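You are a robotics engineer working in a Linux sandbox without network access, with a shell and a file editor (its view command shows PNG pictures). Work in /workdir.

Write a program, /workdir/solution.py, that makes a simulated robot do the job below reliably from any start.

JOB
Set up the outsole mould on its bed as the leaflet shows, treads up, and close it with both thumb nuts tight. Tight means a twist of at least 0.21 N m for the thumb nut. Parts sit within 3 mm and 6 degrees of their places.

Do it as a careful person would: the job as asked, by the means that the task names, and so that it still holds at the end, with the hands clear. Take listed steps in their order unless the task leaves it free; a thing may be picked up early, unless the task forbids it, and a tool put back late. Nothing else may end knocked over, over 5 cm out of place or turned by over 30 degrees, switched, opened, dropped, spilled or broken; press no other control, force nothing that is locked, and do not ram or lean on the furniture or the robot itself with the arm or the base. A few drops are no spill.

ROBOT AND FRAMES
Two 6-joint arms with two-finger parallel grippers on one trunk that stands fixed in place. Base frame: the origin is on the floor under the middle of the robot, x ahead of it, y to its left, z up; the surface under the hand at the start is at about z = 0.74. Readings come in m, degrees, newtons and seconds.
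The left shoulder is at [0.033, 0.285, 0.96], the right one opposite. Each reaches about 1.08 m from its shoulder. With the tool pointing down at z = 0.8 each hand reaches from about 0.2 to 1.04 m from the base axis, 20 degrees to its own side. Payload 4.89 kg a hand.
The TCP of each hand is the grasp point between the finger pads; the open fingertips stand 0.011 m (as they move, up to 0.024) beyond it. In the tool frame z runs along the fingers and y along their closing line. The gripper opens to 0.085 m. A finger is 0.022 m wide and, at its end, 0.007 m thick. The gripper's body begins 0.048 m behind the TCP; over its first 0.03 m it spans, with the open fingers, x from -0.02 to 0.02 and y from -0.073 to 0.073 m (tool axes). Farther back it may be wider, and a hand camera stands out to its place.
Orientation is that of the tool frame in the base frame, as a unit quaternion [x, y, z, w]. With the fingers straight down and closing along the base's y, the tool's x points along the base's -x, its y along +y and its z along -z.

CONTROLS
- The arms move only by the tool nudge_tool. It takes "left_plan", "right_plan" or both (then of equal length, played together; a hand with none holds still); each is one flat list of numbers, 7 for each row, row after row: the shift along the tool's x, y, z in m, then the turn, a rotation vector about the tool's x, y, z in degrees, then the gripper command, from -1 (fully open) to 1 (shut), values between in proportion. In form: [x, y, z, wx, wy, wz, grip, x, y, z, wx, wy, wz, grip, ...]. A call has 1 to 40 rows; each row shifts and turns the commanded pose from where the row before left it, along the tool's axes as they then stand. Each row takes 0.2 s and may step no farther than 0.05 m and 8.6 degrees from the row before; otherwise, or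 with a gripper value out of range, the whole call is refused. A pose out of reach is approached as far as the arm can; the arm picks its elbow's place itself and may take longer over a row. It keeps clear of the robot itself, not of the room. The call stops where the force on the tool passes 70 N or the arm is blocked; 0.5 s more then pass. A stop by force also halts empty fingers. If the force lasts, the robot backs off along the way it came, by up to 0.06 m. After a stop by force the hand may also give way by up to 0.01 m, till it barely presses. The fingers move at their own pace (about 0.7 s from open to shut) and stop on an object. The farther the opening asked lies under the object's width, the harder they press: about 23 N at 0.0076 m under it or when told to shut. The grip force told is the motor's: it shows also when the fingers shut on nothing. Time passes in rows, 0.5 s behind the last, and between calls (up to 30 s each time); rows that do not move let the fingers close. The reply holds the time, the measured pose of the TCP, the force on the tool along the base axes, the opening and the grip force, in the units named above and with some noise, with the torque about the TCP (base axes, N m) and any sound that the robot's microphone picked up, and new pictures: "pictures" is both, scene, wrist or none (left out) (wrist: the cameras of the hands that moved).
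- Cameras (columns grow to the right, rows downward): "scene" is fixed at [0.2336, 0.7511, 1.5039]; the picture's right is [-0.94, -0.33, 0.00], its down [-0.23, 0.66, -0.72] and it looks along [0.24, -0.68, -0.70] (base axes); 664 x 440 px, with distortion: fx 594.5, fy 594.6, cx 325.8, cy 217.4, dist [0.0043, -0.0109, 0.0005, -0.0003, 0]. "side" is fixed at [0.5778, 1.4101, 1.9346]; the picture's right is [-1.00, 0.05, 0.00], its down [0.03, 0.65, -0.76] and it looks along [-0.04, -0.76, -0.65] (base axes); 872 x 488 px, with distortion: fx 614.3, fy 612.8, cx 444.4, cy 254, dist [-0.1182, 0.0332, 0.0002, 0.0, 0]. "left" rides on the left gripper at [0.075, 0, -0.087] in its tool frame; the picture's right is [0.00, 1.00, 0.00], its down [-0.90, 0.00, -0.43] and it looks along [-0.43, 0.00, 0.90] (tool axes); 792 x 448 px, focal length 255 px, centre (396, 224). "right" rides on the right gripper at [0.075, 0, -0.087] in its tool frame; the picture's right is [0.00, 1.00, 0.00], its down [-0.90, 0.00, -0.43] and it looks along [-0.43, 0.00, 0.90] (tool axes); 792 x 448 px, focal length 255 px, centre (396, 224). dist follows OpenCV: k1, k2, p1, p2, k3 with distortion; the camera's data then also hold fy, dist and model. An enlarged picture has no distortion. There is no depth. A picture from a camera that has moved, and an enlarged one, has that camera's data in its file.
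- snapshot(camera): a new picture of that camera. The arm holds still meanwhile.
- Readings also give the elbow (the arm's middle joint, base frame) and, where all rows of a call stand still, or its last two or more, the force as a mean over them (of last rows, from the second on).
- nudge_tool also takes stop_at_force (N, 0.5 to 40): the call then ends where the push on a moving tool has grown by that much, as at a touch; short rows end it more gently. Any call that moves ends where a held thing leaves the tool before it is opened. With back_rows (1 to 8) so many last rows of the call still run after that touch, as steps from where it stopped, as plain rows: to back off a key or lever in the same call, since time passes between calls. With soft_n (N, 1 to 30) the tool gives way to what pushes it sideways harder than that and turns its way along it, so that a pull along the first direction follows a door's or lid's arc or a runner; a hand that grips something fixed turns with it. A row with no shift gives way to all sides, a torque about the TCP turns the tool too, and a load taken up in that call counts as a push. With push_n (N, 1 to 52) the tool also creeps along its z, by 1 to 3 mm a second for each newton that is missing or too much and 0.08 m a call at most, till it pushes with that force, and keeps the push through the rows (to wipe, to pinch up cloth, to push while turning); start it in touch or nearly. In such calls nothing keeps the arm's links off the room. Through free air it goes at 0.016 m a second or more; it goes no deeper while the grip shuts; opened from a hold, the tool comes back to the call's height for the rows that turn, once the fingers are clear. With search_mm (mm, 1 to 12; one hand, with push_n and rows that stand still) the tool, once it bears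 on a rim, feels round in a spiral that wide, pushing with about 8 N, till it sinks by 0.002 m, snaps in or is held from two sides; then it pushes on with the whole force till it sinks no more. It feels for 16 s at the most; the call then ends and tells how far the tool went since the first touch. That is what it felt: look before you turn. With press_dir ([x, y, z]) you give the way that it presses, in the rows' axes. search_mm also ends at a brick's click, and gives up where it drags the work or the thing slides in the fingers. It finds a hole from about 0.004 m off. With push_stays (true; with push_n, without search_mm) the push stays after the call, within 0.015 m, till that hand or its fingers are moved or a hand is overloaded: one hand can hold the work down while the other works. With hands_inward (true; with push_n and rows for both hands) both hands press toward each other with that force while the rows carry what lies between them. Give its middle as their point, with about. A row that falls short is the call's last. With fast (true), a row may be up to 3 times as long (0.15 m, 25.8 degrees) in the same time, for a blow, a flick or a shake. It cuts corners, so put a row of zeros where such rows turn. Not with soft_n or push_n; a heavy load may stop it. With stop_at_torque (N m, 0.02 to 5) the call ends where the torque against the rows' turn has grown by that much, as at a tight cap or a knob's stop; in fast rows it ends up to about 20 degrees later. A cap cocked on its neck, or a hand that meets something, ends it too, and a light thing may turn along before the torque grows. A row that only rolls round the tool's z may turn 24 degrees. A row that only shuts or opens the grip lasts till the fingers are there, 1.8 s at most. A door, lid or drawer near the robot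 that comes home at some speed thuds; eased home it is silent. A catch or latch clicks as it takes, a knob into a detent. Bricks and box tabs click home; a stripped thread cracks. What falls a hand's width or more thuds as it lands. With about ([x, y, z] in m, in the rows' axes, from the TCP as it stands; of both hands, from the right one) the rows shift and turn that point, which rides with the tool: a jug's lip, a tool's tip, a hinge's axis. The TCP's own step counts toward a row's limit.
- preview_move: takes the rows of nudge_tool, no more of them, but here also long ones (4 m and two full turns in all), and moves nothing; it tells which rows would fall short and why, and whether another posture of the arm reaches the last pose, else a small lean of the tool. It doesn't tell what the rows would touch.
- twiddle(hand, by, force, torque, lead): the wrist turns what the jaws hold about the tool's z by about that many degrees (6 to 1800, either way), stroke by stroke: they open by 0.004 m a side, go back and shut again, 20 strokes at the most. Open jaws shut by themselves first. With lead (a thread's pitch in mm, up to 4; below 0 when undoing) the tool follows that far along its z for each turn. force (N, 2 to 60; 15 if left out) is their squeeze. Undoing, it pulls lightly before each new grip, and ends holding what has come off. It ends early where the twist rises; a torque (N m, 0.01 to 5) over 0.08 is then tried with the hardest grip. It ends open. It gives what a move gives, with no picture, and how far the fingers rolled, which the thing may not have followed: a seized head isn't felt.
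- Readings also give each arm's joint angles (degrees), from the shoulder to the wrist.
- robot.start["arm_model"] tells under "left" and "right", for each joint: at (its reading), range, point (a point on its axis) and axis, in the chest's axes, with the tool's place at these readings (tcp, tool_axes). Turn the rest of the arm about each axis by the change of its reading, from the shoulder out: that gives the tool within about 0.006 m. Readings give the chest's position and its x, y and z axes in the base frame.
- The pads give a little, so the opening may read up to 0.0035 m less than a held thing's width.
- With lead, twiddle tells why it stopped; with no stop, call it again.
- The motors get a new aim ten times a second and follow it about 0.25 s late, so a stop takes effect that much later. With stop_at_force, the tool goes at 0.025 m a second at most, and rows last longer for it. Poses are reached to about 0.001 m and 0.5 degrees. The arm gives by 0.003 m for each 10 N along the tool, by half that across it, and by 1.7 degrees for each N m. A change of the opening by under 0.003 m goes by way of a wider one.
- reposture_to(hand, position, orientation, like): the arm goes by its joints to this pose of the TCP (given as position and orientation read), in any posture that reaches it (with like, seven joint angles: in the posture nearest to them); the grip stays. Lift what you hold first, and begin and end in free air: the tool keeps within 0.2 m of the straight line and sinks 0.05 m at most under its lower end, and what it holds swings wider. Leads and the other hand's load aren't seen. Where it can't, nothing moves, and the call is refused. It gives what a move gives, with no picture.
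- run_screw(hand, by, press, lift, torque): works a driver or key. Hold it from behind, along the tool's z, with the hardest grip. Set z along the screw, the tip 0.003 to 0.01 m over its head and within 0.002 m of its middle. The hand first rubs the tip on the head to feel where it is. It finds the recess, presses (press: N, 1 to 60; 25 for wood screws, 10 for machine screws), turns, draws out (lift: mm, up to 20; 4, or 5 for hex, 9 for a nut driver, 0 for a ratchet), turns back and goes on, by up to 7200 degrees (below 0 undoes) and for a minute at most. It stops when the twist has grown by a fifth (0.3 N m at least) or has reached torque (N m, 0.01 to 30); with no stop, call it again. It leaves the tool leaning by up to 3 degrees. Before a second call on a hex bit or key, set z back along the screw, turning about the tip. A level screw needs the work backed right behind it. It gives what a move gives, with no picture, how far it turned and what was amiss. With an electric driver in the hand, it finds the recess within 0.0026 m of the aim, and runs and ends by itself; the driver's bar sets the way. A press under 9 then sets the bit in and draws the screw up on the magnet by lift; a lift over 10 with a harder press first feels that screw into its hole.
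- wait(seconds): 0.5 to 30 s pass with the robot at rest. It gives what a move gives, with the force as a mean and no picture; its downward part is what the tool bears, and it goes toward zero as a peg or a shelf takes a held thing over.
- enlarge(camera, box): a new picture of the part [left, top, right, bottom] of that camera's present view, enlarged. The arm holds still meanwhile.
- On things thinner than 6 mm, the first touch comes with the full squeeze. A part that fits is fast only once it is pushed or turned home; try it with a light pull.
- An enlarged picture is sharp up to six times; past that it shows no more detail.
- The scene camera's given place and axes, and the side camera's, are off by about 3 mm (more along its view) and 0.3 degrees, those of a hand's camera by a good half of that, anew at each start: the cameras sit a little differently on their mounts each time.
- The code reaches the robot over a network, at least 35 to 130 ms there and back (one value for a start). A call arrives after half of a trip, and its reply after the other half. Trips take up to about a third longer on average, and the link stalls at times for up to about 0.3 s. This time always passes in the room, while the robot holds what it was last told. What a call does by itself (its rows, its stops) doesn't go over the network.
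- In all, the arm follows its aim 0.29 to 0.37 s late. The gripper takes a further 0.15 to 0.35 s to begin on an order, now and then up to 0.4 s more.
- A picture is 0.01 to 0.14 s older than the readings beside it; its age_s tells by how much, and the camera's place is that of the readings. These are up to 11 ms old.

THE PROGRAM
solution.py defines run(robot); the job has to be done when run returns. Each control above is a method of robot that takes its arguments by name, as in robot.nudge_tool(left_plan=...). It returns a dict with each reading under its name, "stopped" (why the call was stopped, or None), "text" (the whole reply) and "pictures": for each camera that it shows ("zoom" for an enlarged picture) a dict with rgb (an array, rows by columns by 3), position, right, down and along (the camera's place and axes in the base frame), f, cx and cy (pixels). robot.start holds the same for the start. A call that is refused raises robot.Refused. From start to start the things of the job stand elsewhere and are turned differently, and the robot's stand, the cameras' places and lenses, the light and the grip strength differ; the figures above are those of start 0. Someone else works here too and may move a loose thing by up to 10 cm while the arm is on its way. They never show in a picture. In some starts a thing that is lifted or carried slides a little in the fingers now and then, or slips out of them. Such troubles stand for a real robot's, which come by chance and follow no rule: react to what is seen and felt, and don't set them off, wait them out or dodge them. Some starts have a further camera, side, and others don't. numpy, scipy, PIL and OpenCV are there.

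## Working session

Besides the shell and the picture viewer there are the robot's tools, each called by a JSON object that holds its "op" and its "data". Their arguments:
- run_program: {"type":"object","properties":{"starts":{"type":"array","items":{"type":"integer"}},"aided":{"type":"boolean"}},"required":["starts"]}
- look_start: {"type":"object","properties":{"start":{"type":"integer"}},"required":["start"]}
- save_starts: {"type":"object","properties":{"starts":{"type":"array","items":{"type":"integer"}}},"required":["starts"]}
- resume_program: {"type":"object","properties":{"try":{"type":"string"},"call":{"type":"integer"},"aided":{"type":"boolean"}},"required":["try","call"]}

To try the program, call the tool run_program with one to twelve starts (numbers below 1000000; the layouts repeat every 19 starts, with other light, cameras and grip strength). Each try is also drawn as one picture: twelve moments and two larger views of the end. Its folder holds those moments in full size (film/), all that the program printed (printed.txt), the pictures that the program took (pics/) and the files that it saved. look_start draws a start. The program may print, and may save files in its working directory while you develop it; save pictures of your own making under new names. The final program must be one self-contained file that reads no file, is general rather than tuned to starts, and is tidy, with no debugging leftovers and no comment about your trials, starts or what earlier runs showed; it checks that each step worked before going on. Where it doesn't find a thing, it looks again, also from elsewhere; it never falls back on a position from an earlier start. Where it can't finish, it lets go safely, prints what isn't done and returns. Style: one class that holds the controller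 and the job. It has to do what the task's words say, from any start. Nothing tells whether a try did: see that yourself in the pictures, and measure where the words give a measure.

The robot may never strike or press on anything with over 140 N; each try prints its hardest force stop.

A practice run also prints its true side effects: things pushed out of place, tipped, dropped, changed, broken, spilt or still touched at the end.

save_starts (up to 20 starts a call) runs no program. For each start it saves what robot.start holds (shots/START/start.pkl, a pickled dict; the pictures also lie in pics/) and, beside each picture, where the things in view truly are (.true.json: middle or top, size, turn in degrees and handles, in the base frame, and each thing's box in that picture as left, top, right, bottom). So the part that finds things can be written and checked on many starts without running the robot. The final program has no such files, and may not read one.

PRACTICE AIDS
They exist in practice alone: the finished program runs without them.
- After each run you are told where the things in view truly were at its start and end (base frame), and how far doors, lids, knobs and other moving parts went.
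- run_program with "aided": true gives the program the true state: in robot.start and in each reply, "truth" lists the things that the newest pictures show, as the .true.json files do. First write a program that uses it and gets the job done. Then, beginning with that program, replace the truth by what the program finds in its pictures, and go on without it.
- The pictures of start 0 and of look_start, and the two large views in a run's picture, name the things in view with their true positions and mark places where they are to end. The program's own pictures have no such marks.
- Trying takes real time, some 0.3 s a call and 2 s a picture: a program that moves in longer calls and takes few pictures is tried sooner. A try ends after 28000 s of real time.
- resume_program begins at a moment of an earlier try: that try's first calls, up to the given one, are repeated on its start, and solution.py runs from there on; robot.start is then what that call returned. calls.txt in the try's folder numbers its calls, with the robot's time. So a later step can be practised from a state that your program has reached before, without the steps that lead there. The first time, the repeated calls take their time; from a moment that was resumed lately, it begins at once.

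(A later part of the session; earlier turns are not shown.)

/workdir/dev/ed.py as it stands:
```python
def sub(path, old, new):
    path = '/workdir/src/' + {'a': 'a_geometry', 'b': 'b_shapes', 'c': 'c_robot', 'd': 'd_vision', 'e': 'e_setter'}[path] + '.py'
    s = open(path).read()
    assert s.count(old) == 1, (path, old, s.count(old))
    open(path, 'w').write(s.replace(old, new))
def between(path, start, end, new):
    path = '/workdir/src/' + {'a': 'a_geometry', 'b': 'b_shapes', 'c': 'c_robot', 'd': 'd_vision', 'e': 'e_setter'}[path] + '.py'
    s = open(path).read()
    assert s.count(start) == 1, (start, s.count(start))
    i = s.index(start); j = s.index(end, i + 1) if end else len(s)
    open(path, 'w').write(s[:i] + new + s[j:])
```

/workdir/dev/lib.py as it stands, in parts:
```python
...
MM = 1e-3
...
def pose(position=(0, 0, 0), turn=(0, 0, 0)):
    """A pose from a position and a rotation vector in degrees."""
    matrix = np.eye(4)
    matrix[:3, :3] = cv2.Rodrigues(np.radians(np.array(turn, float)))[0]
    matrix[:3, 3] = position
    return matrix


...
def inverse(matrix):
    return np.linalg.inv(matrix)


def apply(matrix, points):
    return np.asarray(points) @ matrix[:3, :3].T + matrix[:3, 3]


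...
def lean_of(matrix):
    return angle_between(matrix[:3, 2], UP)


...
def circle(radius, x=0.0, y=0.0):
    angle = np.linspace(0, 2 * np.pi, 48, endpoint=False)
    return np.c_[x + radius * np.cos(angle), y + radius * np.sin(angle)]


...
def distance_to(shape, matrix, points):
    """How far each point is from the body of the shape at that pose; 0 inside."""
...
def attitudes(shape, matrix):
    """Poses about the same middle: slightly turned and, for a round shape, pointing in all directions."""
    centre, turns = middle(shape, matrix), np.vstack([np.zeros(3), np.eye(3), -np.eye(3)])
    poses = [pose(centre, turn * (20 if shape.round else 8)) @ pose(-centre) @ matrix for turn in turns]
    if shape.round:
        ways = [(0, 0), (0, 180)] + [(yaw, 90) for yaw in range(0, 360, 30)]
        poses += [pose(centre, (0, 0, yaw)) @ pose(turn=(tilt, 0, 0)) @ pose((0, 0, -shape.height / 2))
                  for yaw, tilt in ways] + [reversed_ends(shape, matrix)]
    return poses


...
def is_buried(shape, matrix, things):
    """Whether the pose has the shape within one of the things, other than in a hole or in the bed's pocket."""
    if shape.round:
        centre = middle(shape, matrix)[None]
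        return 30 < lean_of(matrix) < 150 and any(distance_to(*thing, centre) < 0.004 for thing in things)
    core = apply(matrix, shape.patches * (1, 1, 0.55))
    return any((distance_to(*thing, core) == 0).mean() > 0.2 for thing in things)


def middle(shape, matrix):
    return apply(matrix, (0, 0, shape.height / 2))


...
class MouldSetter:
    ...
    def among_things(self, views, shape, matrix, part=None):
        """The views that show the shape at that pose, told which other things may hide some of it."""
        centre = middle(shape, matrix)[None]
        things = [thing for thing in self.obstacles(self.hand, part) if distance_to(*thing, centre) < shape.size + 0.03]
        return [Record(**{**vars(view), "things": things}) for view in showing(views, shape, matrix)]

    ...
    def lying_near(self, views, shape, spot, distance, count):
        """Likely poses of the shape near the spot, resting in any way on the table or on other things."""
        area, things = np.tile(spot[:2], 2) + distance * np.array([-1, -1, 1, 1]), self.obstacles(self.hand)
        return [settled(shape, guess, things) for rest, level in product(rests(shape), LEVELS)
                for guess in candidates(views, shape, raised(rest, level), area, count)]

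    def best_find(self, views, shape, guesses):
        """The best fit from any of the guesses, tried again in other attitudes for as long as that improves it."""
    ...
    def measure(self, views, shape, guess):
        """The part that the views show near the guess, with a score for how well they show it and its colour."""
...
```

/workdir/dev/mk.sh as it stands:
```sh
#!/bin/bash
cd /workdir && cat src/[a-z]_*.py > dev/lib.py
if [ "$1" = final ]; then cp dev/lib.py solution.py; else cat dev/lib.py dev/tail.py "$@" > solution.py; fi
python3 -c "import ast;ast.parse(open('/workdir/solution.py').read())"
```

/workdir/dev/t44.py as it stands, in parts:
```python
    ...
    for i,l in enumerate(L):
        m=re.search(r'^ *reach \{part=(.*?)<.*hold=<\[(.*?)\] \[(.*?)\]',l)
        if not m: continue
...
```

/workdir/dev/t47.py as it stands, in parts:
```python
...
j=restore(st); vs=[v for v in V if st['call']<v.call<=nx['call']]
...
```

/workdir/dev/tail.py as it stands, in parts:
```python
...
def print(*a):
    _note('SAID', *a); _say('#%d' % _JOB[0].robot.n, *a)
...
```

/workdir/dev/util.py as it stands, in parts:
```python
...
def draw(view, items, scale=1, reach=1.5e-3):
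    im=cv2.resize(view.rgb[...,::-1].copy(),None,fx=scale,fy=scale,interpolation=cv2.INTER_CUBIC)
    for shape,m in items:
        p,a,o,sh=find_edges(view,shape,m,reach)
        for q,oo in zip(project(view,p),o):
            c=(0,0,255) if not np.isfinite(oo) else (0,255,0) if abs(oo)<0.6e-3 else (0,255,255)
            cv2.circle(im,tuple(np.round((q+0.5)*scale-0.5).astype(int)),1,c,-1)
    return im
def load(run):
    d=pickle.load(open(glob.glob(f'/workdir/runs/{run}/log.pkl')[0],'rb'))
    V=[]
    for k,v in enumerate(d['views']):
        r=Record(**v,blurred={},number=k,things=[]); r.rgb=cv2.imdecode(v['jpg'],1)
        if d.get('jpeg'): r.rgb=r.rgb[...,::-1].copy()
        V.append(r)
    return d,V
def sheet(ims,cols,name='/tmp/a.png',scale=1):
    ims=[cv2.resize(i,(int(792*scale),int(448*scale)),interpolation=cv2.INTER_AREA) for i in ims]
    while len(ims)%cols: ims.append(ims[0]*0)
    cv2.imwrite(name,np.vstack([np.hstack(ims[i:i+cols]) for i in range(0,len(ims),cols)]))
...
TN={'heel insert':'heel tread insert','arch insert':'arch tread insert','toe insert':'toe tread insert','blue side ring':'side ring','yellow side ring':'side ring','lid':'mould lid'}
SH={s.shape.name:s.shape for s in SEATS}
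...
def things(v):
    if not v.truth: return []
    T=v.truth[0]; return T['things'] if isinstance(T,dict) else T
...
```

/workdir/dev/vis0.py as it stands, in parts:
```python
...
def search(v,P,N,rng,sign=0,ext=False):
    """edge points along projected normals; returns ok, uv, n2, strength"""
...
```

View /tmp/a.png

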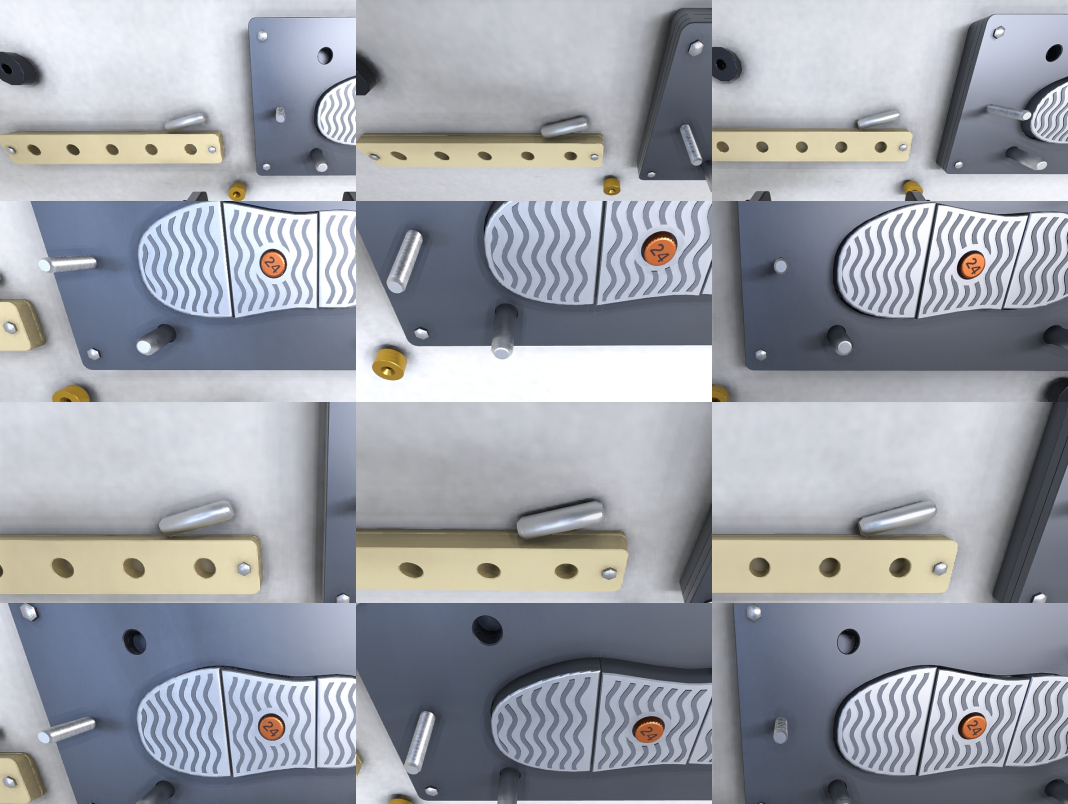

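```bash
cd /workdir/dev; cat >> t47.py <<'E'
close=hv[6:9]; sp=np.array([0.684,-0.222,0.748])
gs=[p.pose for p in sorted(pool,key=lambda p:-p.score) if np.linalg.norm(middle(sh,p.pose)-sp)<0.015][:8]+j.lying_near(close,sh,sp,0.025,2)
print(sorted([(round(f.score,2),tuple(np.round(middle(sh,f.pose)*1e3).astype(int).tolist()),round(lean_of(f.pose))) for f in (j.measure(close,sh,g) for g in gs)])[::-1][:8])
b=j.best_find(close,sh,gs); print(b.score,middle(sh,b.pose),lean_of(b.pose))
t=pose(c,(0,0,16))@pose(turn=(90,0,0))@pose((0,0,-0.023)); f=j.measure(close,sh,t); print('true',f.score,middle(sh,f.pose),lean_of(f.pose))
n=j.among_things(close,sh,t)
sheet([draw(v,[(sh,b.pose)]) for v in n]+[draw(v,[(sh,f.pose)]) for v in n],3,scale=0.65)
E
export PYTHONPATH=.:$PYTHONPATH; python3 t47.py 018_start145 424 | tail -3
```

```text
[(0.74, (686, -224, 746), 89), (0.47, (685, -224, 747), 81), (0.43, (680, -225, 752), 85), (0.39, (680, -224, 745), 88), (0.37, (681, -225, 752), 84), (0.37, (680, -224, 751), 89), (0.37, (680, -224, 749), 87), (0.33, (681, -225, 748), 86)]
0.780001414827391 [ 0.69 -0.22  0.75] 89.83668754238428
true 0.774124743983615 [ 0.69 -0.22  0.75] 89.86612846993064
```

View /tmp/a.png

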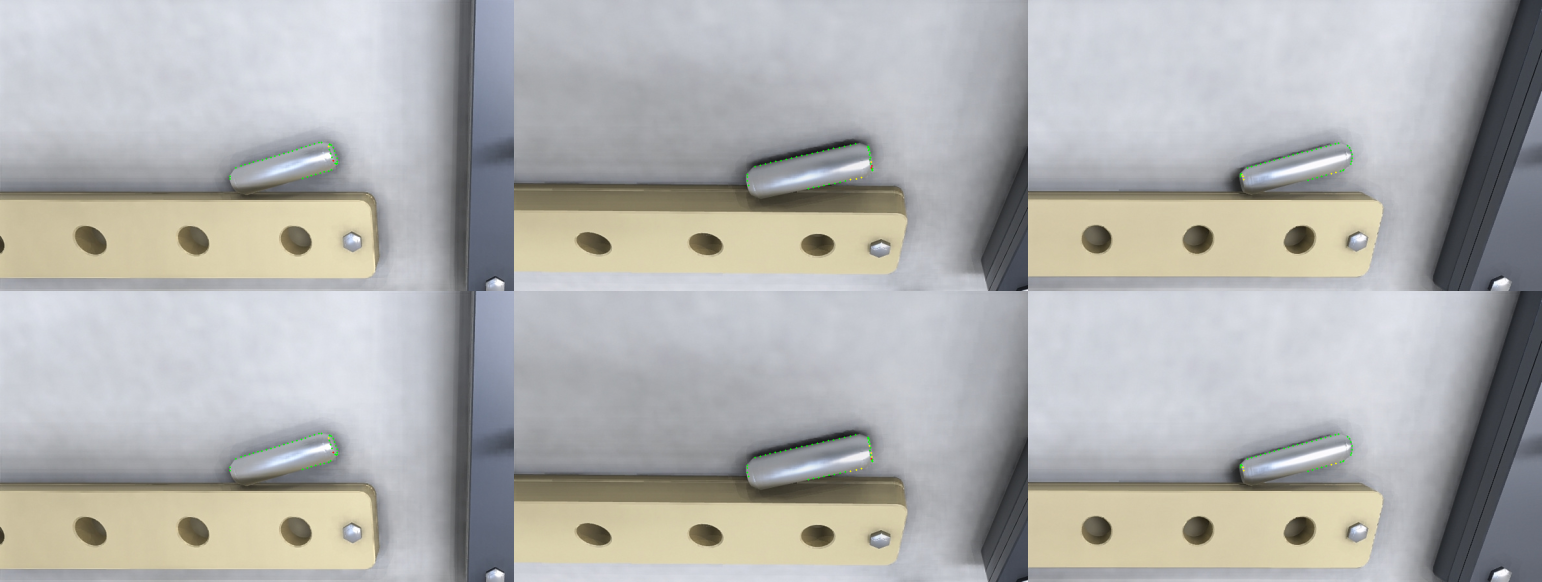

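```bash
cd /workdir/dev; cat > e54.py <<'E'
from ed import *
sub('b','"""Poses about the same middle: slightly turned and, for a round shape, pointing in all directions."""','"""Poses near the given one: slightly turned or shifted and, for a round shape, pointing in all directions."""')
sub('b','''    if shape.round:
        ways = [(0, 0)''','''    poses += [pose((x * MM, y * MM, 0)) @ matrix for x, y in circle(5)[::8]]
    if shape.round:
        ways = [(0, 0)''')
E
export PYTHONPATH=.:$PYTHONPATH; python3 e54.py; ./mk.sh; cat >> t47.py <<'E'
print([round(j.best_find(close,sh,[g]).score,2) for g in gs])
E
python3 t47.py 018_start145 424 | tail -1; ls /tmp/cases | wc -l; ls /tmp/cases | head -50 | tr '\n' ' '; cat x_drop.py
```

```text
[0.78, 0.79, 0.8, 0.81, 0.22, 0.79, 0.0, 0.0, 0.16, 0.09, 0.19, 0.15, 0.21, 0.13, 0.16, 0.13, 0.38, 0.2, 0.77, 0.0, 0.79, 0.8, 0.25, 0.0, 0.18, 0.22, 0.09, 0.19]
38
014_start101_0299.pkl 014_start103_0089.pkl 014_start107_0140.pkl 014_start107_0257.pkl 016_start103_0200.pkl 016_start103_0287.pkl 016_start103_0398.pkl 016_start103_0514.pkl 016_start108_0095.pkl 016_start109_0077.pkl 016_start109_0163.pkl 016_start109_0210.pkl 016_start109_0257.pkl 016_start109_0304.pkl 016_start109_0351.pkl 016_start109_0398.pkl 016_start110_0138.pkl 016_start110_0195.pkl 016_start111_0076.pkl 016_start111_0161.pkl 016_start111_0220.pkl 016_start111_0279.pkl 016_start111_0332.pkl 016_start111_0391.pkl 016_start112_0080.pkl 016_start112_0176.pkl 016_start112_0242.pkl 016_start112_0317.pkl 016_start113_0074.pkl 016_start113_0138.pkl 016_start113_0327.pkl 016_start113_0451.pkl 016_start113_0548.pkl 016_start113_0621.pkl 016_start114_0095.pkl 016_start114_0182.pkl 016_start114_0255.pkl 016_start114_0456.pkl _put = MouldSetter.put
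_DROPS = {}
def _dput(self, plan, entry, force):
    rng = _DROPS.setdefault('rng', np.random.default_rng(int(abs(self.bed[0, 3]) * 1e7) % 100000))
    shape = self.grasp.part.shape
    n = sum(map(self.is_filled, SEATS))
    if n not in _DROPS and len(_DROPS) < 5 and rng.random() < (0.2 if shape is PIN else 0.45 if shape.round else 0.2):
        _DROPS[n] = 1
        goal, cost = plan()
        path = self.route(self.hover(goal @ inverse(self.grasp.hold), self.moving_spheres()))
        k = int(len(path) * rng.uniform(0.1, 1.0))
        self.play(path[:k + 1])
        _note('DROP', shape.name, _fmt(self.tool))
        grasp, self.grasp = self.grasp, None
        self.opening = min(OPEN, self.width + 0.006); self.play([self.aim] * 3)
        self.grasp = grasp; self.opening = 0; self.play([self.aim] * 3)
    return _put(self, plan, entry, force)
MouldSetter.put = _dput
```

```bash
cd /workdir; sed -i '1i RETRIES = 3' dev/x_drop.py; dev/mk.sh dev/x_drop.py; rm -rf src_v5; cp -r src src_v5
```

```text
(no output)
```

{"op": "run_program", "data": {"starts": [146,147,148,149,150,151,152,153], "aided": true}}

```text
start 146: the program ran to its end; ended at 1086 s after 568 calls; force stops 0; side effects: mo pin2 on the floor; picture: runs/019_start146/film.png
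truly, at the start (base frame, m): heel tread insert middle [0.72, -0.138, 0.748], turned -96.0 degrees; arch tread insert middle [0.461, -0.452, 0.748], turned 31.0 degrees; toe tread insert middle [0.579, -0.519, 0.748], turned 122.0 degrees; size button middle [0.334, -0.113, 0.75], turned -178.0 degrees; guide pin middle [0.687, -0.363, 0.763], turned 29.0 degrees; guide pin middle [0.404, -0.124, 0.763], turned 130.0 degrees; guide pin middle [0.334, -0.192, 0.763], turned -170.0 degrees; guide pin middle [0.457, -0.165, 0.763], turned 136.0 degrees; side ring middle [0.4, 0.196, 0.75], turned 41.0 degrees; side ring middle [0.773, 0.432, 0.75], turned 176.0 degrees; mould lid middle [0.773, 0.226, 0.757], turned -179.0 degrees; sprue bush middle [0.511, -0.333, 0.749], turned 161.0 degrees; thumb nut middle [0.662, -0.496, 0.748], turned -90.0 degrees; thumb nut middle [0.464, -0.071, 0.748], turned 22.0 degrees; trial outsole middle [0.865, -0.389, 0.744], turned -4.0 degrees; leaflet middle [0.879, -0.07, 0.873], turned -90.0 degrees
truly, at the end (base frame, m): heel tread insert middle [0.57, 0.055, 0.767], turned -90.0 degrees; arch tread insert middle [0.57, 0.0, 0.767], turned -90.0 degrees; toe tread insert middle [0.571, -0.056, 0.767], turned -90.0 degrees; size button middle [0.57, 0.0, 0.769], turned 178.0 degrees; guide pin middle [0.523, 0.078, 0.776], turned 104.0 degrees; guide pin middle [0.617, 0.078, 0.776], turned 114.0 degrees; guide pin middle [0.169, -0.252, 0.006], turned -129.0 degrees; guide pin middle [0.617, -0.078, 0.776], turned 88.0 degrees; side ring middle [0.4, 0.196, 0.75], turned 41.0 degrees; side ring middle [0.773, 0.432, 0.75], turned 176.0 degrees; mould lid middle [0.773, 0.226, 0.757], turned -179.0 degrees; sprue bush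 middle [0.511, -0.333, 0.749], turned 161.0 degrees; thumb nut middle [0.662, -0.496, 0.748], turned -90.0 degrees; thumb nut middle [0.463, -0.071, 0.748], turned 23.0 degrees; heel pod middle [0.495, 0.58, 0.747], turned -90.0 degrees; light module middle [0.565, 0.565, 0.747], turned -82.0 degrees
#166 Looking again: the guide pin slipped out of the fingers.
#253 Looking again: the guide pin slipped out of the fingers.
#333 Looking again: the guide pin slipped out of the fingers.
#412 Looking again: the guide pin was not found.
#489 Looking again: the guide pin was not found.
#566 Stopping: the guide pin was not found.
#568 Not done: the guide pin is not in its place; the blue side ring is not in its place; the yellow side ring is not in its place; the lid is not in its place; the sprue bush is not in its place; the thumb nut is not in its place; the thumb nut is not in its place; the thumb nuts are not tight.

start 147: the program ran to its end; ended at 1482 s after 695 calls; force stops 0; side effects: mo nut0 is still touched; picture: runs/019_start147/film.png
truly, at the start (base frame, m): heel tread insert middle [0.465, -0.105, 0.748], turned -105.0 degrees; arch tread insert middle [0.512, -0.371, 0.748], turned 125.0 degrees; toe tread insert middle [0.447, -0.492, 0.748], turned -171.0 degrees; size button middle [0.747, -0.125, 0.75], turned 13.0 degrees; guide pin middle [0.686, -0.203, 0.763], turned 91.0 degrees; guide pin middle [0.726, -0.386, 0.763], turned -15.0 degrees; guide pin middle [0.766, -0.429, 0.763], turned 14.0 degrees; guide pin middle [0.464, -0.173, 0.763], turned 60.0 degrees; side ring middle [0.462, 0.258, 0.75], turned 82.0 degrees; side ring middle [0.661, 0.256, 0.75], turned -84.0 degrees; mould lid middle [0.845,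 0.322, 0.757], turned -122.0 degrees; sprue bush middle [0.644, -0.547, 0.749], turned 144.0 degrees; thumb nut middle [0.518, -0.256, 0.748], turned -77.0 degrees; thumb nut middle [0.605, -0.225, 0.748], turned 116.0 degrees; trial outsole middle [0.916, -0.439, 0.744], turned -4.0 degrees
truly, at the end (base frame, m): 
#75 Looking again: the heel insert slipped out of the fingers.
#359 Looking again: the thumb nut slipped out of the fingers.
#421 Looking again: there is no useful way to grip the thumb nut.
#475 Looking again: the thumb nut is no longer where it was.
#545 Looking again: the thumb nut was not found.
#616 Looking again: the thumb nut was not found.
#693 Stopping: the thumb nut was not found.
#695 Not done: the thumb nut is not in its place; the thumb nuts are not tight.

start 148: the program ran to its end; ended at 1827 s after 712 calls; force stops 0; side effects: none; picture: runs/019_start148/film.png
truly, at the start (base frame, m): heel tread insert middle [0.459, -0.017, 0.748], turned 178.0 degrees; arch tread insert middle [0.573, -0.493, 0.748], turned 48.0 degrees; toe tread insert middle [0.317, -0.225, 0.748], turned 134.0 degrees; size button middle [0.729, -0.098, 0.75], turned -152.0 degrees; guide pin middle [0.331, -0.374, 0.763], turned -164.0 degrees; guide pin middle [0.724, 0.037, 0.763], turned -35.0 degrees; guide pin middle [0.708, -0.187, 0.763], turned -67.0 degrees; guide pin middle [0.746, -0.337, 0.763], turned -149.0 degrees; side ring middle [0.361, 0.126, 0.75], turned 46.0 degrees; side ring middle [0.574, 0.278, 0.75], turned 66.0 degrees; mould lid middle [0.764, 0.319, 0.757], turned -93.0 degrees; sprue bush middle [0.534, -0.406, 0.749], turned -106.0 degrees; thumb nut middle [0.558, -0.286, 0.748],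 turned 168.0 degrees; thumb nut middle [0.486, -0.199, 0.748], turned 18.0 degrees; trial outsole middle [0.865, -0.389, 0.744], turned -4.0 degrees; trial outsole middle [0.865, -0.489, 0.744], turned 5.0 degrees
truly, at the end (base frame, m): heel tread insert middle [0.57, 0.055, 0.767], turned -90.0 degrees; arch tread insert middle [0.57, 0.001, 0.767], turned -90.0 degrees; toe tread insert middle [0.571, -0.055, 0.767], turned -90.0 degrees; size button middle [0.569, 0.001, 0.769], turned 139.0 degrees; guide pin middle [0.523, 0.078, 0.776], turned 162.0 degrees; guide pin middle [0.523, -0.078, 0.776], turned 110.0 degrees; guide pin middle [0.617, 0.078, 0.776], turned -52.0 degrees; guide pin middle [0.617, -0.078, 0.776], turned -179.0 degrees; side ring middle [0.539, 0.0, 0.775], turned -90.0 degrees; side ring middle [0.601, 0.0, 0.775], turned -90.0 degrees; mould lid middle [0.57, 0.0, 0.801], turned -90.0 degrees; sprue bush middle [0.57, 0.06, 0.795], turned -61.0 degrees; thumb nut middle [0.57, 0.118, 0.8], turned 177.0 degrees; thumb nut middle [0.57, -0.118, 0.8], turned -41.0 degrees; heel pod middle [0.495, 0.58, 0.747], turned -90.0 degrees; light module middle [0.565, 0.565, 0.747], turned -82.0 degrees
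#92 Looking again: the toe insert slipped out of the fingers.
#195 Looking again: the size button slipped out of the fingers.
#283 Looking again: the guide pin slipped out of the fingers.
#372 Looking again: the guide pin slipped out of the fingers.
#442 Looking again: the guide pin is not between the fingers.
#712 The mould is set up and closed.

start 149: the program ran to its end; ended at 1356 s after 479 calls; force stops 0; side effects: none; picture: runs/019_start149/film.png
truly, at the start (base frame, m): heel tread insert middle [0.81, -0.505, 0.748], turned 131.0 degrees; arch tread insert middle [0.631, -0.428, 0.748], turned 20.0 degrees; toe tread insert middle [0.575, -0.302, 0.748], turned -73.0 degrees; size button middle [0.478, -0.23, 0.75], turned -146.0 degrees; guide pin middle [0.518, -0.144, 0.763], turned -68.0 degrees; guide pin middle [0.43, -0.326, 0.763], turned 123.0 degrees; guide pin middle [0.787, -0.389, 0.763], turned 178.0 degrees; guide pin middle [0.823, -0.302, 0.763], turned 132.0 degrees; side ring middle [0.549, 0.19, 0.75], turned 107.0 degrees; side ring middle [0.68, 0.149, 0.75], turned -101.0 degrees; mould lid middle [0.855, 0.222, 0.757], turned -71.0 degrees; sprue bush middle [0.611, -0.579, 0.749], turned -11.0 degrees; thumb nut middle [0.651, -0.328, 0.748], turned -159.0 degrees; thumb nut middle [0.463, -0.504, 0.748], turned 161.0 degrees
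truly, at the end (base frame, m): heel tread insert middle [0.67, -0.044, 0.767], turned -91.0 degrees; arch tread insert middle [0.671, -0.098, 0.767], turned -90.0 degrees; toe tread insert middle [0.671, -0.156, 0.767], turned -90.0 degrees; size button middle [0.671, -0.098, 0.769], turned -131.0 degrees; guide pin middle [0.717, -0.178, 0.776], turned -98.0 degrees; guide pin middle [0.623, -0.022, 0.776], turned 123.0 degrees; guide pin middle [0.623, -0.178, 0.776], turned -152.0 degrees; guide pin middle [0.717, -0.022, 0.776], turned 146.0 degrees; side ring middle [0.639, -0.1, 0.775], turned -90.0 degrees; side ring middle [0.702, -0.1, 0.775], turned -90.0 degrees; mould lid middle [0.67, -0.1, 0.801], turned -90.0 degrees; sprue bush middle [0.67, -0.04, 0.795], turned -40.0 degrees; thumb nut middle [0.67, -0.218, 0.8], turned 148.0 degrees; thumb nut middle [0.67, 0.018, 0.8], turned -164.0 degrees; heel pod middle [0.595, 0.48, 0.747], turned -90.0 degrees; heel pod middle [0.6, 0.54, 0.747], turned -90.0 degrees
#108 Looking again: the arch insert slipped out of the fingers.
#313 Looking again: the sprue bush slipped out of the fingers.
#479 The mould is set up and closed.

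start 150: the program ran to its end; ended at 1891 s after 777 calls; force stops 0; side effects: none; picture: runs/019_start150/film.png
truly, at the start (base frame, m): heel tread insert middle [0.483, -0.239, 0.748], turned 16.0 degrees; arch tread insert middle [0.331, -0.272, 0.748], turned 5.0 degrees; toe tread insert middle [0.426, -0.427, 0.748], turned -52.0 degrees; size button middle [0.569, -0.359, 0.75], turned -64.0 degrees; guide pin middle [0.47, -0.072, 0.746], turned 107.0 degrees; guide pin middle [0.392, -0.025, 0.763], turned 58.0 degrees; guide pin middle [0.668, -0.225, 0.763], turned -140.0 degrees; guide pin middle [0.702, -0.544, 0.763], turned -20.0 degrees; side ring middle [0.383, 0.309, 0.75], turned 110.0 degrees; side ring middle [0.524, 0.228, 0.75], turned -94.0 degrees; mould lid middle [0.799, 0.271, 0.757], turned -128.0 degrees; sprue bush middle [0.696, -0.088, 0.749], turned -43.0 degrees; thumb nut middle [0.398, -0.12, 0.748], turned 163.0 degrees; thumb nut middle [0.655, -0.381, 0.748], turned -157.0 degrees; trial outsole middle [0.865, -0.439, 0.744], turned -4.0 degrees; trial outsole middle [0.865, -0.539, 0.744], turned 5.0 degrees
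truly, at the end (base frame, m): heel tread insert middle [0.57, 0.006, 0.767], turned -90.0 degrees; arch tread insert middle [0.57, -0.05, 0.767], turned -90.0 degrees; toe tread insert middle [0.571, -0.106, 0.767], turned -90.0 degrees; size button middle [0.57, -0.05, 0.769], turned -32.0 degrees; guide pin middle [0.523, 0.028, 0.776], turned 13.0 degrees; guide pin middle [0.617, 0.028, 0.776], turned 57.0 degrees; guide pin middle [0.523, -0.128, 0.776], turned -109.0 degrees; guide pin middle [0.617, -0.128, 0.776], turned 40.0 degrees; side ring middle [0.539, -0.051, 0.775], turned -90.0 degrees; side ring middle [0.602, -0.05, 0.775], turned -90.0 degrees; mould lid middle [0.571, -0.05, 0.801], turned -90.0 degrees; sprue bush middle [0.571, 0.01, 0.795], turned -44.0 degrees; thumb nut middle [0.57, 0.068, 0.8], turned 139.0 degrees; thumb nut middle [0.57, -0.168, 0.8], turned -164.0 degrees; heel pod middle [0.495, 0.53, 0.747], turned -90.0 degrees; heel pod middle [0.5, 0.59, 0.747], turned -90.0 degrees
#102 Looking again: the heel insert slipped out of the fingers.
#193 Looking again: the arch insert slipped out of the fingers.
#316 Looking again: the guide pin slipped out of the fingers.
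#390 Looking again: the guide pin slipped out of the fingers.
#533 Looking again: the lid slipped out of the fingers.
#596 Looking again: the lid slipped out of the fingers.
#777 The mould is set up and closed.

start 151: the program ran to its end; ended at 1711 s after 688 calls; force stops 0; side effects: none; picture: runs/019_start151/film.png
truly, at the start (base frame, m): heel tread insert middle [0.76, -0.519, 0.748], turned 19.0 degrees; arch tread insert middle [0.382, -0.319, 0.748], turned -55.0 degrees; toe tread insert middle [0.553, -0.515, 0.748], turned 153.0 degrees; size button middle [0.71, -0.058, 0.75], turned 100.0 degrees; guide pin middle [0.471, 0.02, 0.763], turned -165.0 degrees; guide pin middle [0.648, -0.202, 0.763], turned 55.0 degrees; guide pin middle [0.608, -0.329, 0.763], turned -29.0 degrees; guide pin middle [0.548, -0.385, 0.763], turned -30.0 degrees; side ring middle [0.443, 0.141, 0.75], turned -9.0 degrees; side ring middle [0.635, 0.218, 0.75], turned -81.0 degrees; mould lid middle [0.865, 0.256, 0.757], turned 114.0 degrees; sprue bush middle [0.556, -0.281, 0.749], turned 102.0 degrees; thumb nut middle [0.756, -0.02, 0.748], turned -162.0 degrees; thumb nut middle [0.768, -0.234, 0.748], turned 0.0 degrees
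truly, at the end (base frame, m): heel tread insert middle [0.62, 0.006, 0.767], turned -90.0 degrees; arch tread insert middle [0.621, -0.048, 0.767], turned -90.0 degrees; toe tread insert middle [0.621, -0.105, 0.767], turned -90.0 degrees; size button middle [0.621, -0.048, 0.769], turned 89.0 degrees; guide pin middle [0.667, 0.028, 0.776], turned -136.0 degrees; guide pin middle [0.573, -0.128, 0.776], turned -20.0 degrees; guide pin middle [0.573, 0.028, 0.776], turned -29.0 degrees; guide pin middle [0.667, -0.128, 0.776], turned 26.0 degrees; side ring middle [0.589, -0.05, 0.775], turned -90.0 degrees; side ring middle [0.651, -0.05, 0.775], turned -90.0 degrees; mould lid middle [0.621, -0.05, 0.801], turned -90.0 degrees; sprue bush middle [0.621, 0.011, 0.795], turned 176.0 degrees; thumb nut middle [0.62, -0.168, 0.8], turned -180.0 degrees; thumb nut middle [0.62, 0.068, 0.8], turned -27.0 degrees; heel pod middle [0.545, 0.53, 0.747], turned -90.0 degrees; heel pod middle [0.55, 0.59, 0.747], turned -90.0 degrees
#76 Looking again: the heel insert slipped out of the fingers.
#212 Looking again: the size button is not between the fingers.
#305 Looking again: the guide pin slipped out of the fingers.
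#454 Looking again: the lid slipped out of the fingers.
#535 Looking again: the sprue bush slipped out of the fingers.
#688 The mould is set up and closed.

start 152: the program ran to its end; ended at 1526 s after 606 calls; force stops 0; side effects: none; picture: runs/019_start152/film.png
truly, at the start (base frame, m): heel tread insert middle [0.383, -0.089, 0.748], turned -128.0 degrees; arch tread insert middle [0.529, -0.299, 0.748], turned -95.0 degrees; toe tread insert middle [0.374, -0.45, 0.748], turned -14.0 degrees; size button middle [0.719, -0.097, 0.75], turned 171.0 degrees; guide pin middle [0.484, -0.039, 0.763], turned 42.0 degrees; guide pin middle [0.665, -0.321, 0.763], turned 28.0 degrees; guide pin middle [0.68, -0.379, 0.763], turned 44.0 degrees; guide pin middle [0.734, -0.25, 0.763], turned -146.0 degrees; side ring middle [0.352, 0.132, 0.75], turned 139.0 degrees; side ring middle [0.59, 0.26, 0.75], turned -120.0 degrees; mould lid middle [0.789, 0.319, 0.757], turned 103.0 degrees; sprue bush middle [0.418, -0.199, 0.749], turned 7.0 degrees; thumb nut middle [0.682, -0.191, 0.748], turned -12.0 degrees; thumb nut middle [0.448, -0.265, 0.748], turned 47.0 degrees; trial outsole middle [0.866, -0.389, 0.744], turned -4.0 degrees
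truly, at the end (base frame, m): heel tread insert middle [0.57, 0.056, 0.767], turned -90.0 degrees; arch tread insert middle [0.57, 0.001, 0.767], turned -90.0 degrees; toe tread insert middle [0.571, -0.055, 0.767], turned -90.0 degrees; size button middle [0.57, 0.001, 0.769], turned 176.0 degrees; guide pin middle [0.523, -0.078, 0.776], turned 72.0 degrees; guide pin middle [0.617, -0.078, 0.776], turned 14.0 degrees; guide pin middle [0.523, 0.078, 0.776], turned 20.0 degrees; guide pin middle [0.617, 0.078, 0.776], turned -116.0 degrees; side ring middle [0.539, 0.0, 0.775], turned -90.0 degrees; side ring middle [0.601, 0.001, 0.775], turned -90.0 degrees; mould lid middle [0.571, 0.0, 0.801], turned -90.0 degrees; sprue bush middle [0.571, 0.059, 0.795], turned 22.0 degrees; thumb nut middle [0.57, -0.118, 0.8], turned -76.0 degrees; thumb nut middle [0.57, 0.118, 0.8], turned 78.0 degrees; heel pod middle [0.495, 0.58, 0.747], turned -90.0 degrees; light module middle [0.565, 0.565, 0.747], turned -82.0 degrees
#110 Looking again: the arch insert slipped out of the fingers.
#184 Looking again: the size button slipped out of the fingers.
#305 Looking again: the guide pin slipped out of the fingers.
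#413 Looking again: the yellow side ring slipped out of the fingers.
#606 The mould is set up and closed.

start 153: the program ran to its end; ended at 1857 s after 681 calls; force stops 0; side effects: none; picture: runs/019_start153/film.png
truly, at the start (base frame, m): heel tread insert middle [0.561, -0.146, 0.748], turned 91.0 degrees; arch tread insert middle [0.635, -0.332, 0.748], turned 97.0 degrees; toe tread insert middle [0.897, -0.336, 0.748], turned 15.0 degrees; size button middle [0.879, -0.425, 0.75], turned 88.0 degrees; guide pin middle [0.688, -0.037, 0.763], turned -156.0 degrees; guide pin middle [0.612, -0.195, 0.763], turned -13.0 degrees; guide pin middle [0.829, -0.178, 0.763], turned 25.0 degrees; guide pin middle [0.905, -0.211, 0.763], turned -166.0 degrees; side ring middle [0.548, 0.105, 0.75], turned 45.0 degrees; side ring middle [0.782, 0.345, 0.75], turned -99.0 degrees; mould lid middle [0.994, 0.315, 0.757], turned 136.0 degrees; sprue bush middle [0.721, -0.489, 0.749], turned 122.0 degrees; thumb nut middle [0.692, -0.436, 0.748], turned -146.0 degrees; thumb nut middle [0.913, -0.119, 0.748], turned 95.0 degrees
truly, at the end (base frame, m): heel tread insert middle [0.771, 0.056, 0.767], turned -90.0 degrees; arch tread insert middle [0.771, 0.002, 0.767], turned -90.0 degrees; toe tread insert middle [0.771, -0.056, 0.767], turned -90.0 degrees; size button middle [0.771, 0.002, 0.769], turned 7.0 degrees; guide pin middle [0.723, -0.078, 0.776], turned 60.0 degrees; guide pin middle [0.817, 0.078, 0.776], turned 33.0 degrees; guide pin middle [0.723, 0.078, 0.776], turned 25.0 degrees; guide pin middle [0.817, -0.078, 0.776], turned 177.0 degrees; side ring middle [0.738, 0.0, 0.775], turned -90.0 degrees; side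 ring middle [0.801, -0.001, 0.775], turned -90.0 degrees; mould lid middle [0.77, 0.0, 0.801], turned -90.0 degrees; sprue bush middle [0.771, 0.06, 0.795], turned -134.0 degrees; thumb nut middle [0.77, -0.118, 0.8], turned -126.0 degrees; thumb nut middle [0.77, 0.118, 0.8], turned 55.0 degrees
#69 Looking again: the heel insert slipped out of the fingers.
#174 Looking again: the toe insert slipped out of the fingers.
#265 Looking again: the size button slipped out of the fingers.
#454 Looking again: the yellow side ring slipped out of the fingers.
#681 The mould is set up and closed.
```

```bash
cd /workdir; grep -v "joints allow" runs/019_start147/log.txt | grep -A1000 "DROP thumb" | grep -v "view[0-9]*$\|w=8[45]\.. g=0 \|PART [^t]" | head -44 | cut -c1-215
```

```text
       DROP thumb nut <[ 551.1 -148.   866.2] [10.  -0.1 -0.1]>
       #358 t=775 nudge r 3  -> <[ 551.  -148.2  866.2] [10.  -0.1 -0.1]> w=35.4 g=0 F=[0.01, -0.19, -0.21] T=[-0.01, 0.0, 0.01] 
       #359 t=777 nudge r 3  -> <[ 551.  -148.3  866.2] [10.  -0.1 -0.1]> w=0.3 g=15 F=[-0.06, 0.03, -0.01] T=[0.0, 0.04, 0.03] 
   SAID Looking again: the thumb nut slipped out of the fingers.
   let_go
    release
     #360 t=778 nudge r 2  -> <[ 551.  -148.3  866.2] [10.  -0.1 -0.1]> w=10.3 g=0 F=[0.04, 0.04, -0.01] T=[0.03, 0.0, 0.0] 
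     #361 t=780 nudge r 7  -> <[ 551.2 -148.3  896. ] [10.  -0.1 -0.1]> w=10.3 g=0 F=[-0.13, -0.12, 0.29] T=[-0.02, 0.04, -0.02] 
   survey
    hunt thumb nut [view123, view124, view125 ...16] [ 0.25 -0.63  0.99  0.48]
    = hunt None (30.5s)
     PART thumb nut<[ 605.1 -225.8  740. ] [-0. -0. -0.]>
     PART thumb nut<[ 605.1 -225.6  739.8] [-0.   0.1 20. ]>
   = survey None (31.1s)
   assemble
    fill thumb nut<[-118.    0.   52.] [0. 0. 0.]>
     fetch [thumb nut<[ 605.1 -225.8  740. ] [-0. -0. -0.]>, thumb nut<[ 605.1 -225.6  739.8] [-0.   0.1 20. ]>] thumb nut<[-118.    0.   52.] [0. 0. 0.]>
      direct_plan [thumb nut<[ 605.1 -225.8  740. ] [-0. -0. -0.]>, thumb nut<[ 605.1 -225.6  739.8] [-0.   0.1 20. ]>] thumb nut<[-118.    0.   52.] [0. 0. 0.]>
      relay_plan thumb nut<[ 605.1 -225.8  740. ] [-0. -0. -0.]> thumb nut<[-118.    0.   52.] [0. 0. 0.]>
   SAID Looking again: there is no useful way to grip the thumb nut.
   let_go
    release
   survey
     PART thumb nut<[ 605.2 -225.7  740. ] [-0. -0. -0.]>
     PART thumb nut<[ 605.2 -225.6  739.8] [-0.1  0.1 20. ]>
   assemble
    fill thumb nut<[-118.    0.   52.] [0. 0. 0.]>
     fetch [thumb nut<[ 605.2 -225.7  740. ] [-0. -0. -0.]>, thumb nut<[ 605.2 -225.6  739.8] [-0.1  0.1 20. ]>] thumb nut<[-118.    0.   52.] [0. 0. 0.]>
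      direct_plan [thumb nut<[ 605.2 -225.7  740. ] [-0. -0. -0.]>, thumb nut<[ 605.2 -225.6  739.8] [-0.1  0.1 20. ]>] thumb nut<[-118.    0.   52.] [0. 0. 0.]>
      = direct_plan {part=thumb nut<[ 605.2 -225.7  740. ] [-0. -0. -0.]> hand=left width=0.0294 hold=<[-0.   0.  29.8] [-75.  -0.  -0.]> cost=3.6300} 
      set_in {part=thumb nut<[ 605.2 -225.7  740. ] [-0. -0. -0.]> hand=left width=0.0294 hold=<[-0.   0.  29.8] [-75.  -0.  -0.]> cost=3.6300} thumb nut<[-118.    0.   52.] [0. 0. 0.]>
       pick {part=thumb nut<[ 605.2 -225.7  740. ] [-0. -0. -0.]> hand=left width=0.0294 hold=<[-0.   0.  29.8] [-75.  -0.  -0.]> cost=3.6300}
        reach {part=thumb nut<[ 605.2 -225.7  740. ] [-0. -0. -0.]> hand=left width=0.0294 hold=<[-0.   0.  29.8] [-75.  -0.  -0.]> cost=3.6300}
         #456 t=964 nudge l 20  -> <[ 604.8 -225.5  858.6] [-75.    0.2   0. ]> w=45.1 g=0 F=[-0.12, -0.27, 0.31] T=[-0.03, 0.03, 0.03] 
         #458 t=969 nudge l 22 {'stop_at_force': 4} -> <[ 605.3 -226.3  770.7] [-75.    0.2   0. ]> w=45.1 g=0 F=[0.15, -0.01, -0.42] T=[-0.01, -0.01, -0.01] 
        SEEN thumb nut 0.92 <[ 605.1 -225.5  740. ] [-0. -0. -0.]>
        #459 t=971 nudge l 2  -> <[ 605.3 -226.3  770.8] [-75.    0.2   0. ]> w=29.7 g=21 F=[0.13, 0.11, -0.04] T=[0.01, 0.06, 0.0] 
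        #460 t=974 nudge l 13  -> <[ 605.4 -225.9  868. ] [-75.    0.2   0. ]> w=29.7 g=20 F=[-0.11, 0.03, -0.71] T=[0.03, 0.0, 0.01] 
        check_hold
        HOLD thumb nut [0.95 1.  ] [0.31 0.09 0.07] [ 0.01 -0.06  0.  ]
        = check_hold 0.0003 
       put f 0.0048 8
        #462 t=978 nudge l 12  -> <[621.5  65.2 865.2] [-14.9  -0.2   0. ]> w=29.7 g=21 F=[0.21, 0.48, -0.75] T=[0.01, 0.01, -0.02] 
        #463 t=980 nudge l 8 {'stop_at_force': 4} -> <[620.8  67.3 846.8] [-14.9  -0.2   0. ]> w=29.7 g=21 F=[0.1, 0.36, -0.79] T=[0.0, -0.01, 0.02] 
```

View /workdir/runs/019_start147/film.png

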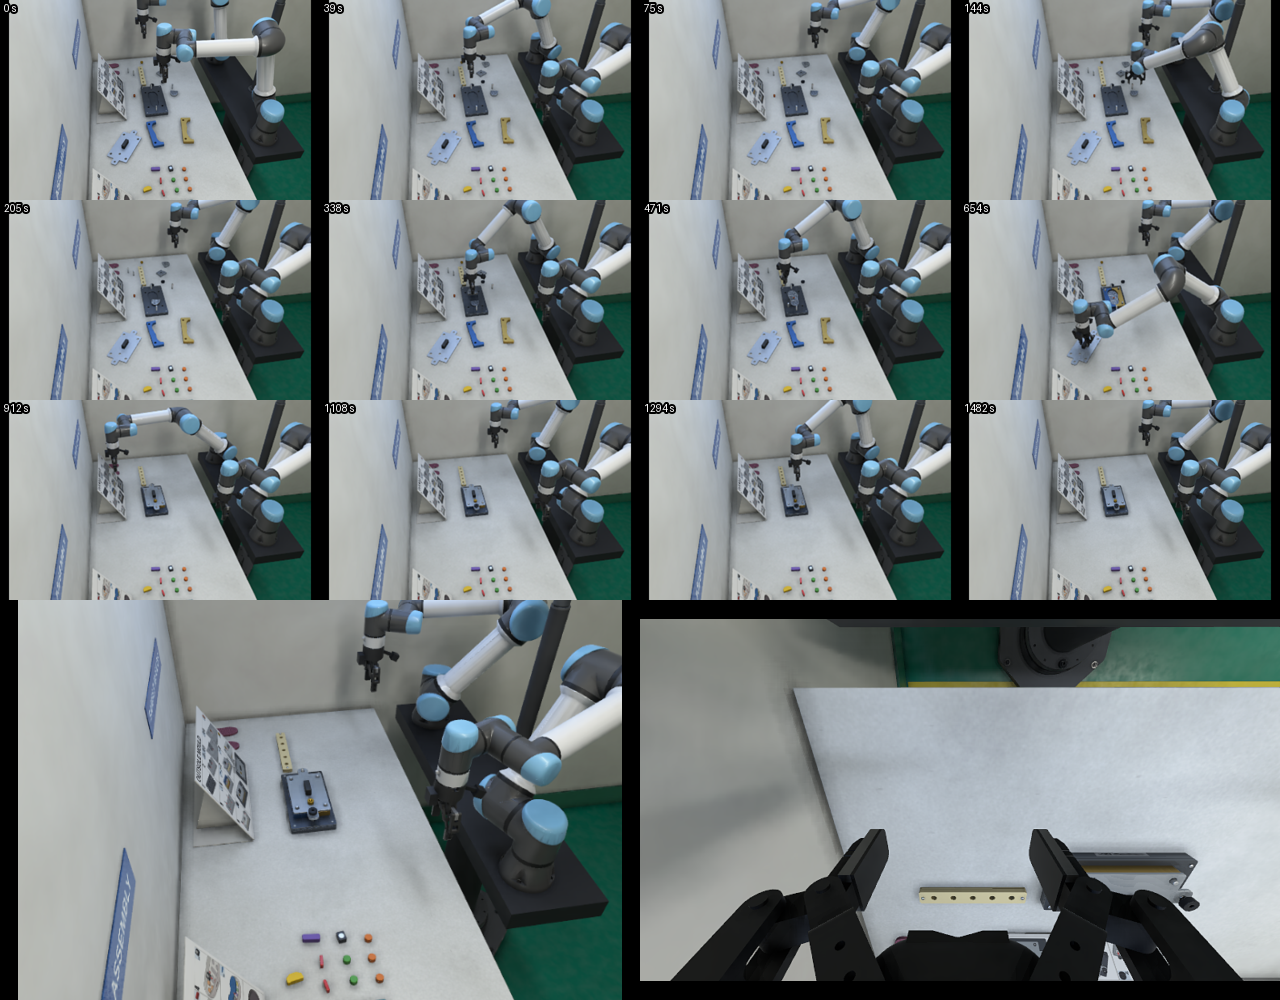

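```bash
cd /workdir/dev; cat > e55.py <<'E'
from ed import *
sub('b','''        centre = middle(shape, matrix)[None]
        return 30 < lean_of(matrix) < 150 and any(distance_to(*thing, centre) < 0.004 for thing in things)
''','''        centre, lying = middle(shape, matrix)[None], 30 < lean_of(matrix) < 150
        return any(distance_to(other, at, centre) < 0.004 for other, at in things if lying or other.round)
''')
E
export PYTHONPATH=.:$PYTHONPATH; python3 e55.py; ./mk.sh; cat > t48.py <<'E'
from util import *
import re,sys
for f in sorted(sum((glob.glob('/workdir/runs/%s_start*/log.txt'%r) for r in sys.argv[1:]),[])):
    L=[l for l in open(f) if 'joints allow' not in l]
    try: d=pickle.load(open(f[:-3]+'pkl','rb'))
    except: continue
    B=inverse(d['bed'])
    for i,l in enumerate(L):
        m=re.search(r'SAID Looking again: the (.*) slipped',l)
        if not m or not SH[m[1]].round: continue
        calls=[x for x in L[:i] if re.search(r'#\d+ t=',x)]
        n=int(re.search(r'#(\d+)',calls[-1])[1]); forced=any('DROP' in x for x in L[i-4:i])
        P=lambda x: np.array(re.search(r'<\[(.*?)\]',x)[1].split(),float)/1e3
        a,b=P(calls[-2]),P(calls[-1]); phase='forced' if forced else 'rise' if np.linalg.norm((a-b)[:2])<0.004 and b[2]>a[2] else 'down' if np.linalg.norm((a-b)[:2])<0.004 else 'carry'
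        name=TN.get(m[1],m[1]); tr=lambda vs:{tuple(t['centre']):t for v in vs for t in things(Record(**v)) if t['name']==name}
        before=tr([v for v in d['views'] if v['call']<=n]); after=tr([v for v in d['views'] if n<v['call']<n+45])
        new=[t for c,t in after.items() if all(np.linalg.norm(np.subtract(c,c0))>0.003 for c0 in before) and (t['centre'][2]<0.765 or t['tilt']>10 or True)]
        new=sorted(new,key=lambda t:-t['tilt'])[:1]
        print(f[14:26].replace('_start',' '),m[1][-5:],phase,np.round(apply(B,b)*1e3).astype(int),'->',[(np.round(apply(B,t['centre'])*1e3).astype(int),t['tilt'],'d=%.0f'%(1e3*np.linalg.norm((t['centre']-b)[:2]))) for t in new],re.search(r'stopped in row \d+|$',calls[-1])[0])
E
python3 t48.py 013 014 016 017 018 019 | sed 's/array//g'
```

```text
013 1/l  bush rise [360 -39 131] -> [(([364, -30, 107]), 1, 'd=10')] stopped in row 13
013 1/l b nut carry [-72  28 127] -> [(([ 73, 113, 105]), 1, 'd=168')] stopped in row 9
013 17/  bush rise [ 38 126 127] -> [(([ 67, 109,   9]), 180, 'd=34')] stopped in row 12
013 17/ b nut rise [  69 -173  127] -> [(([ 162, -116,    8]), 180, 'd=109')] stopped in row 13
014 101 b nut rise [334 -33 116] -> [] stopped in row 11
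014 107 utton carry [ 192 -121  120] -> [(([ 359, -146,    8]), 90, 'd=169')] stopped in row 9
014 107 e pin rise [363 147 118] -> [(([388, 142,   6]), 90, 'd=26')] stopped in row 10
016 103 e pin rise [ 244 -108  127] -> [] stopped in row 10
016 103 b nut forced [130   7 126] -> [(([ 206, -113,   14]), 90, 'd=142')] 
016 110 utton forced [ 30 104 118] -> [(([ 44, 110,  10]), 0, 'd=15')] 
016 112 utton forced [  1  -1 118] -> [(([-3,  1, 40]), 64, 'd=5')] 
016 113 e pin forced [111 -21 133] -> [(([ 82, -32,  31]), 90, 'd=32')] 
016 113  bush forced [-48  -3 129] -> [(([-48,  -3,  61]), 0, 'd=0')] 
016 113 b nut forced [-119    5  127] -> [(([-112,   47,   39]), 90, 'd=43')] 
016 114 utton forced [ 78 119 120] -> [(([ -4, 175,  10]), 0, 'd=100')] 
016 114  bush forced [-29 -21 130] -> [(([-30, -21,  61]), 0, 'd=1')] 
017 133 e pin rise [378 108 122] -> [] stopped in row 10
017 133  bush rise [ 199 -151  115] -> [(([ 130, -143,   11]), 90, 'd=70')] stopped in row 11
017 135 utton rise [310  -6  95] -> [] stopped in row 9
017 135 utton carry [252  -6 118] -> [(([335,  -4,   8]), 90, 'd=83')] stopped in row 8
017 138 b nut rise [281 -72  78] -> [] stopped in row 8
017 138 b nut rise [281 -73 115] -> [] stopped in row 11
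018 145 e pin carry [ 80  48 134] -> [(([217,  11,   6]), 90, 'd=142')] stopped in row 8
019 146 e pin rise [ 165 -112  112] -> [] stopped in row 8
019 146 e pin rise [ 191 -237  126] -> [(([  85, -272,    6]), 90, 'd=112')] stopped in row 10
019 146 e pin forced [  80 -132  121] -> [(([ 252, -401, -734]), 90, 'd=319')] 
019 147 b nut forced [ 98 -69 126] -> [(([ -56, -498, -592]), 180, 'd=456')] 
019 148 utton forced [ 18  33 117] -> [(([13, 61, 33]), 90, 'd=29')] 
019 148 e pin forced [-42 142 133] -> [(([-23, 134,   6]), 90, 'd=20')] 
019 148 e pin forced [ 266 -132  132] -> [(([ 281, -159,    6]), 90, 'd=31')] 
019 149  bush forced [463 -58 130] -> [(([456, -43,  11]), 90, 'd=17')] 
019 150 e pin forced [142  81 134] -> [(([158, 106,   6]), 90, 'd=30')] 
019 150 e pin forced [-58 -41 122] -> [(([ -54, -144,    6]), 90, 'd=103')] 
019 151 e pin forced [141  17 136] -> [(([141,  17,  48]), 0, 'd=1')] 
019 151  bush forced [ 87 -33 131] -> [(([ 87, -32,  61]), 0, 'd=1')] 
019 152 utton forced [ 17  30 119] -> [(([ 89, 147,   8]), 90, 'd=138')] 
019 152 e pin forced [273  74 130] -> [(([272,  74,  23]), 0, 'd=1')] 
019 153 utton forced [413 110 120] -> [(([324, 102,   8]), 90, 'd=89')] 
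```

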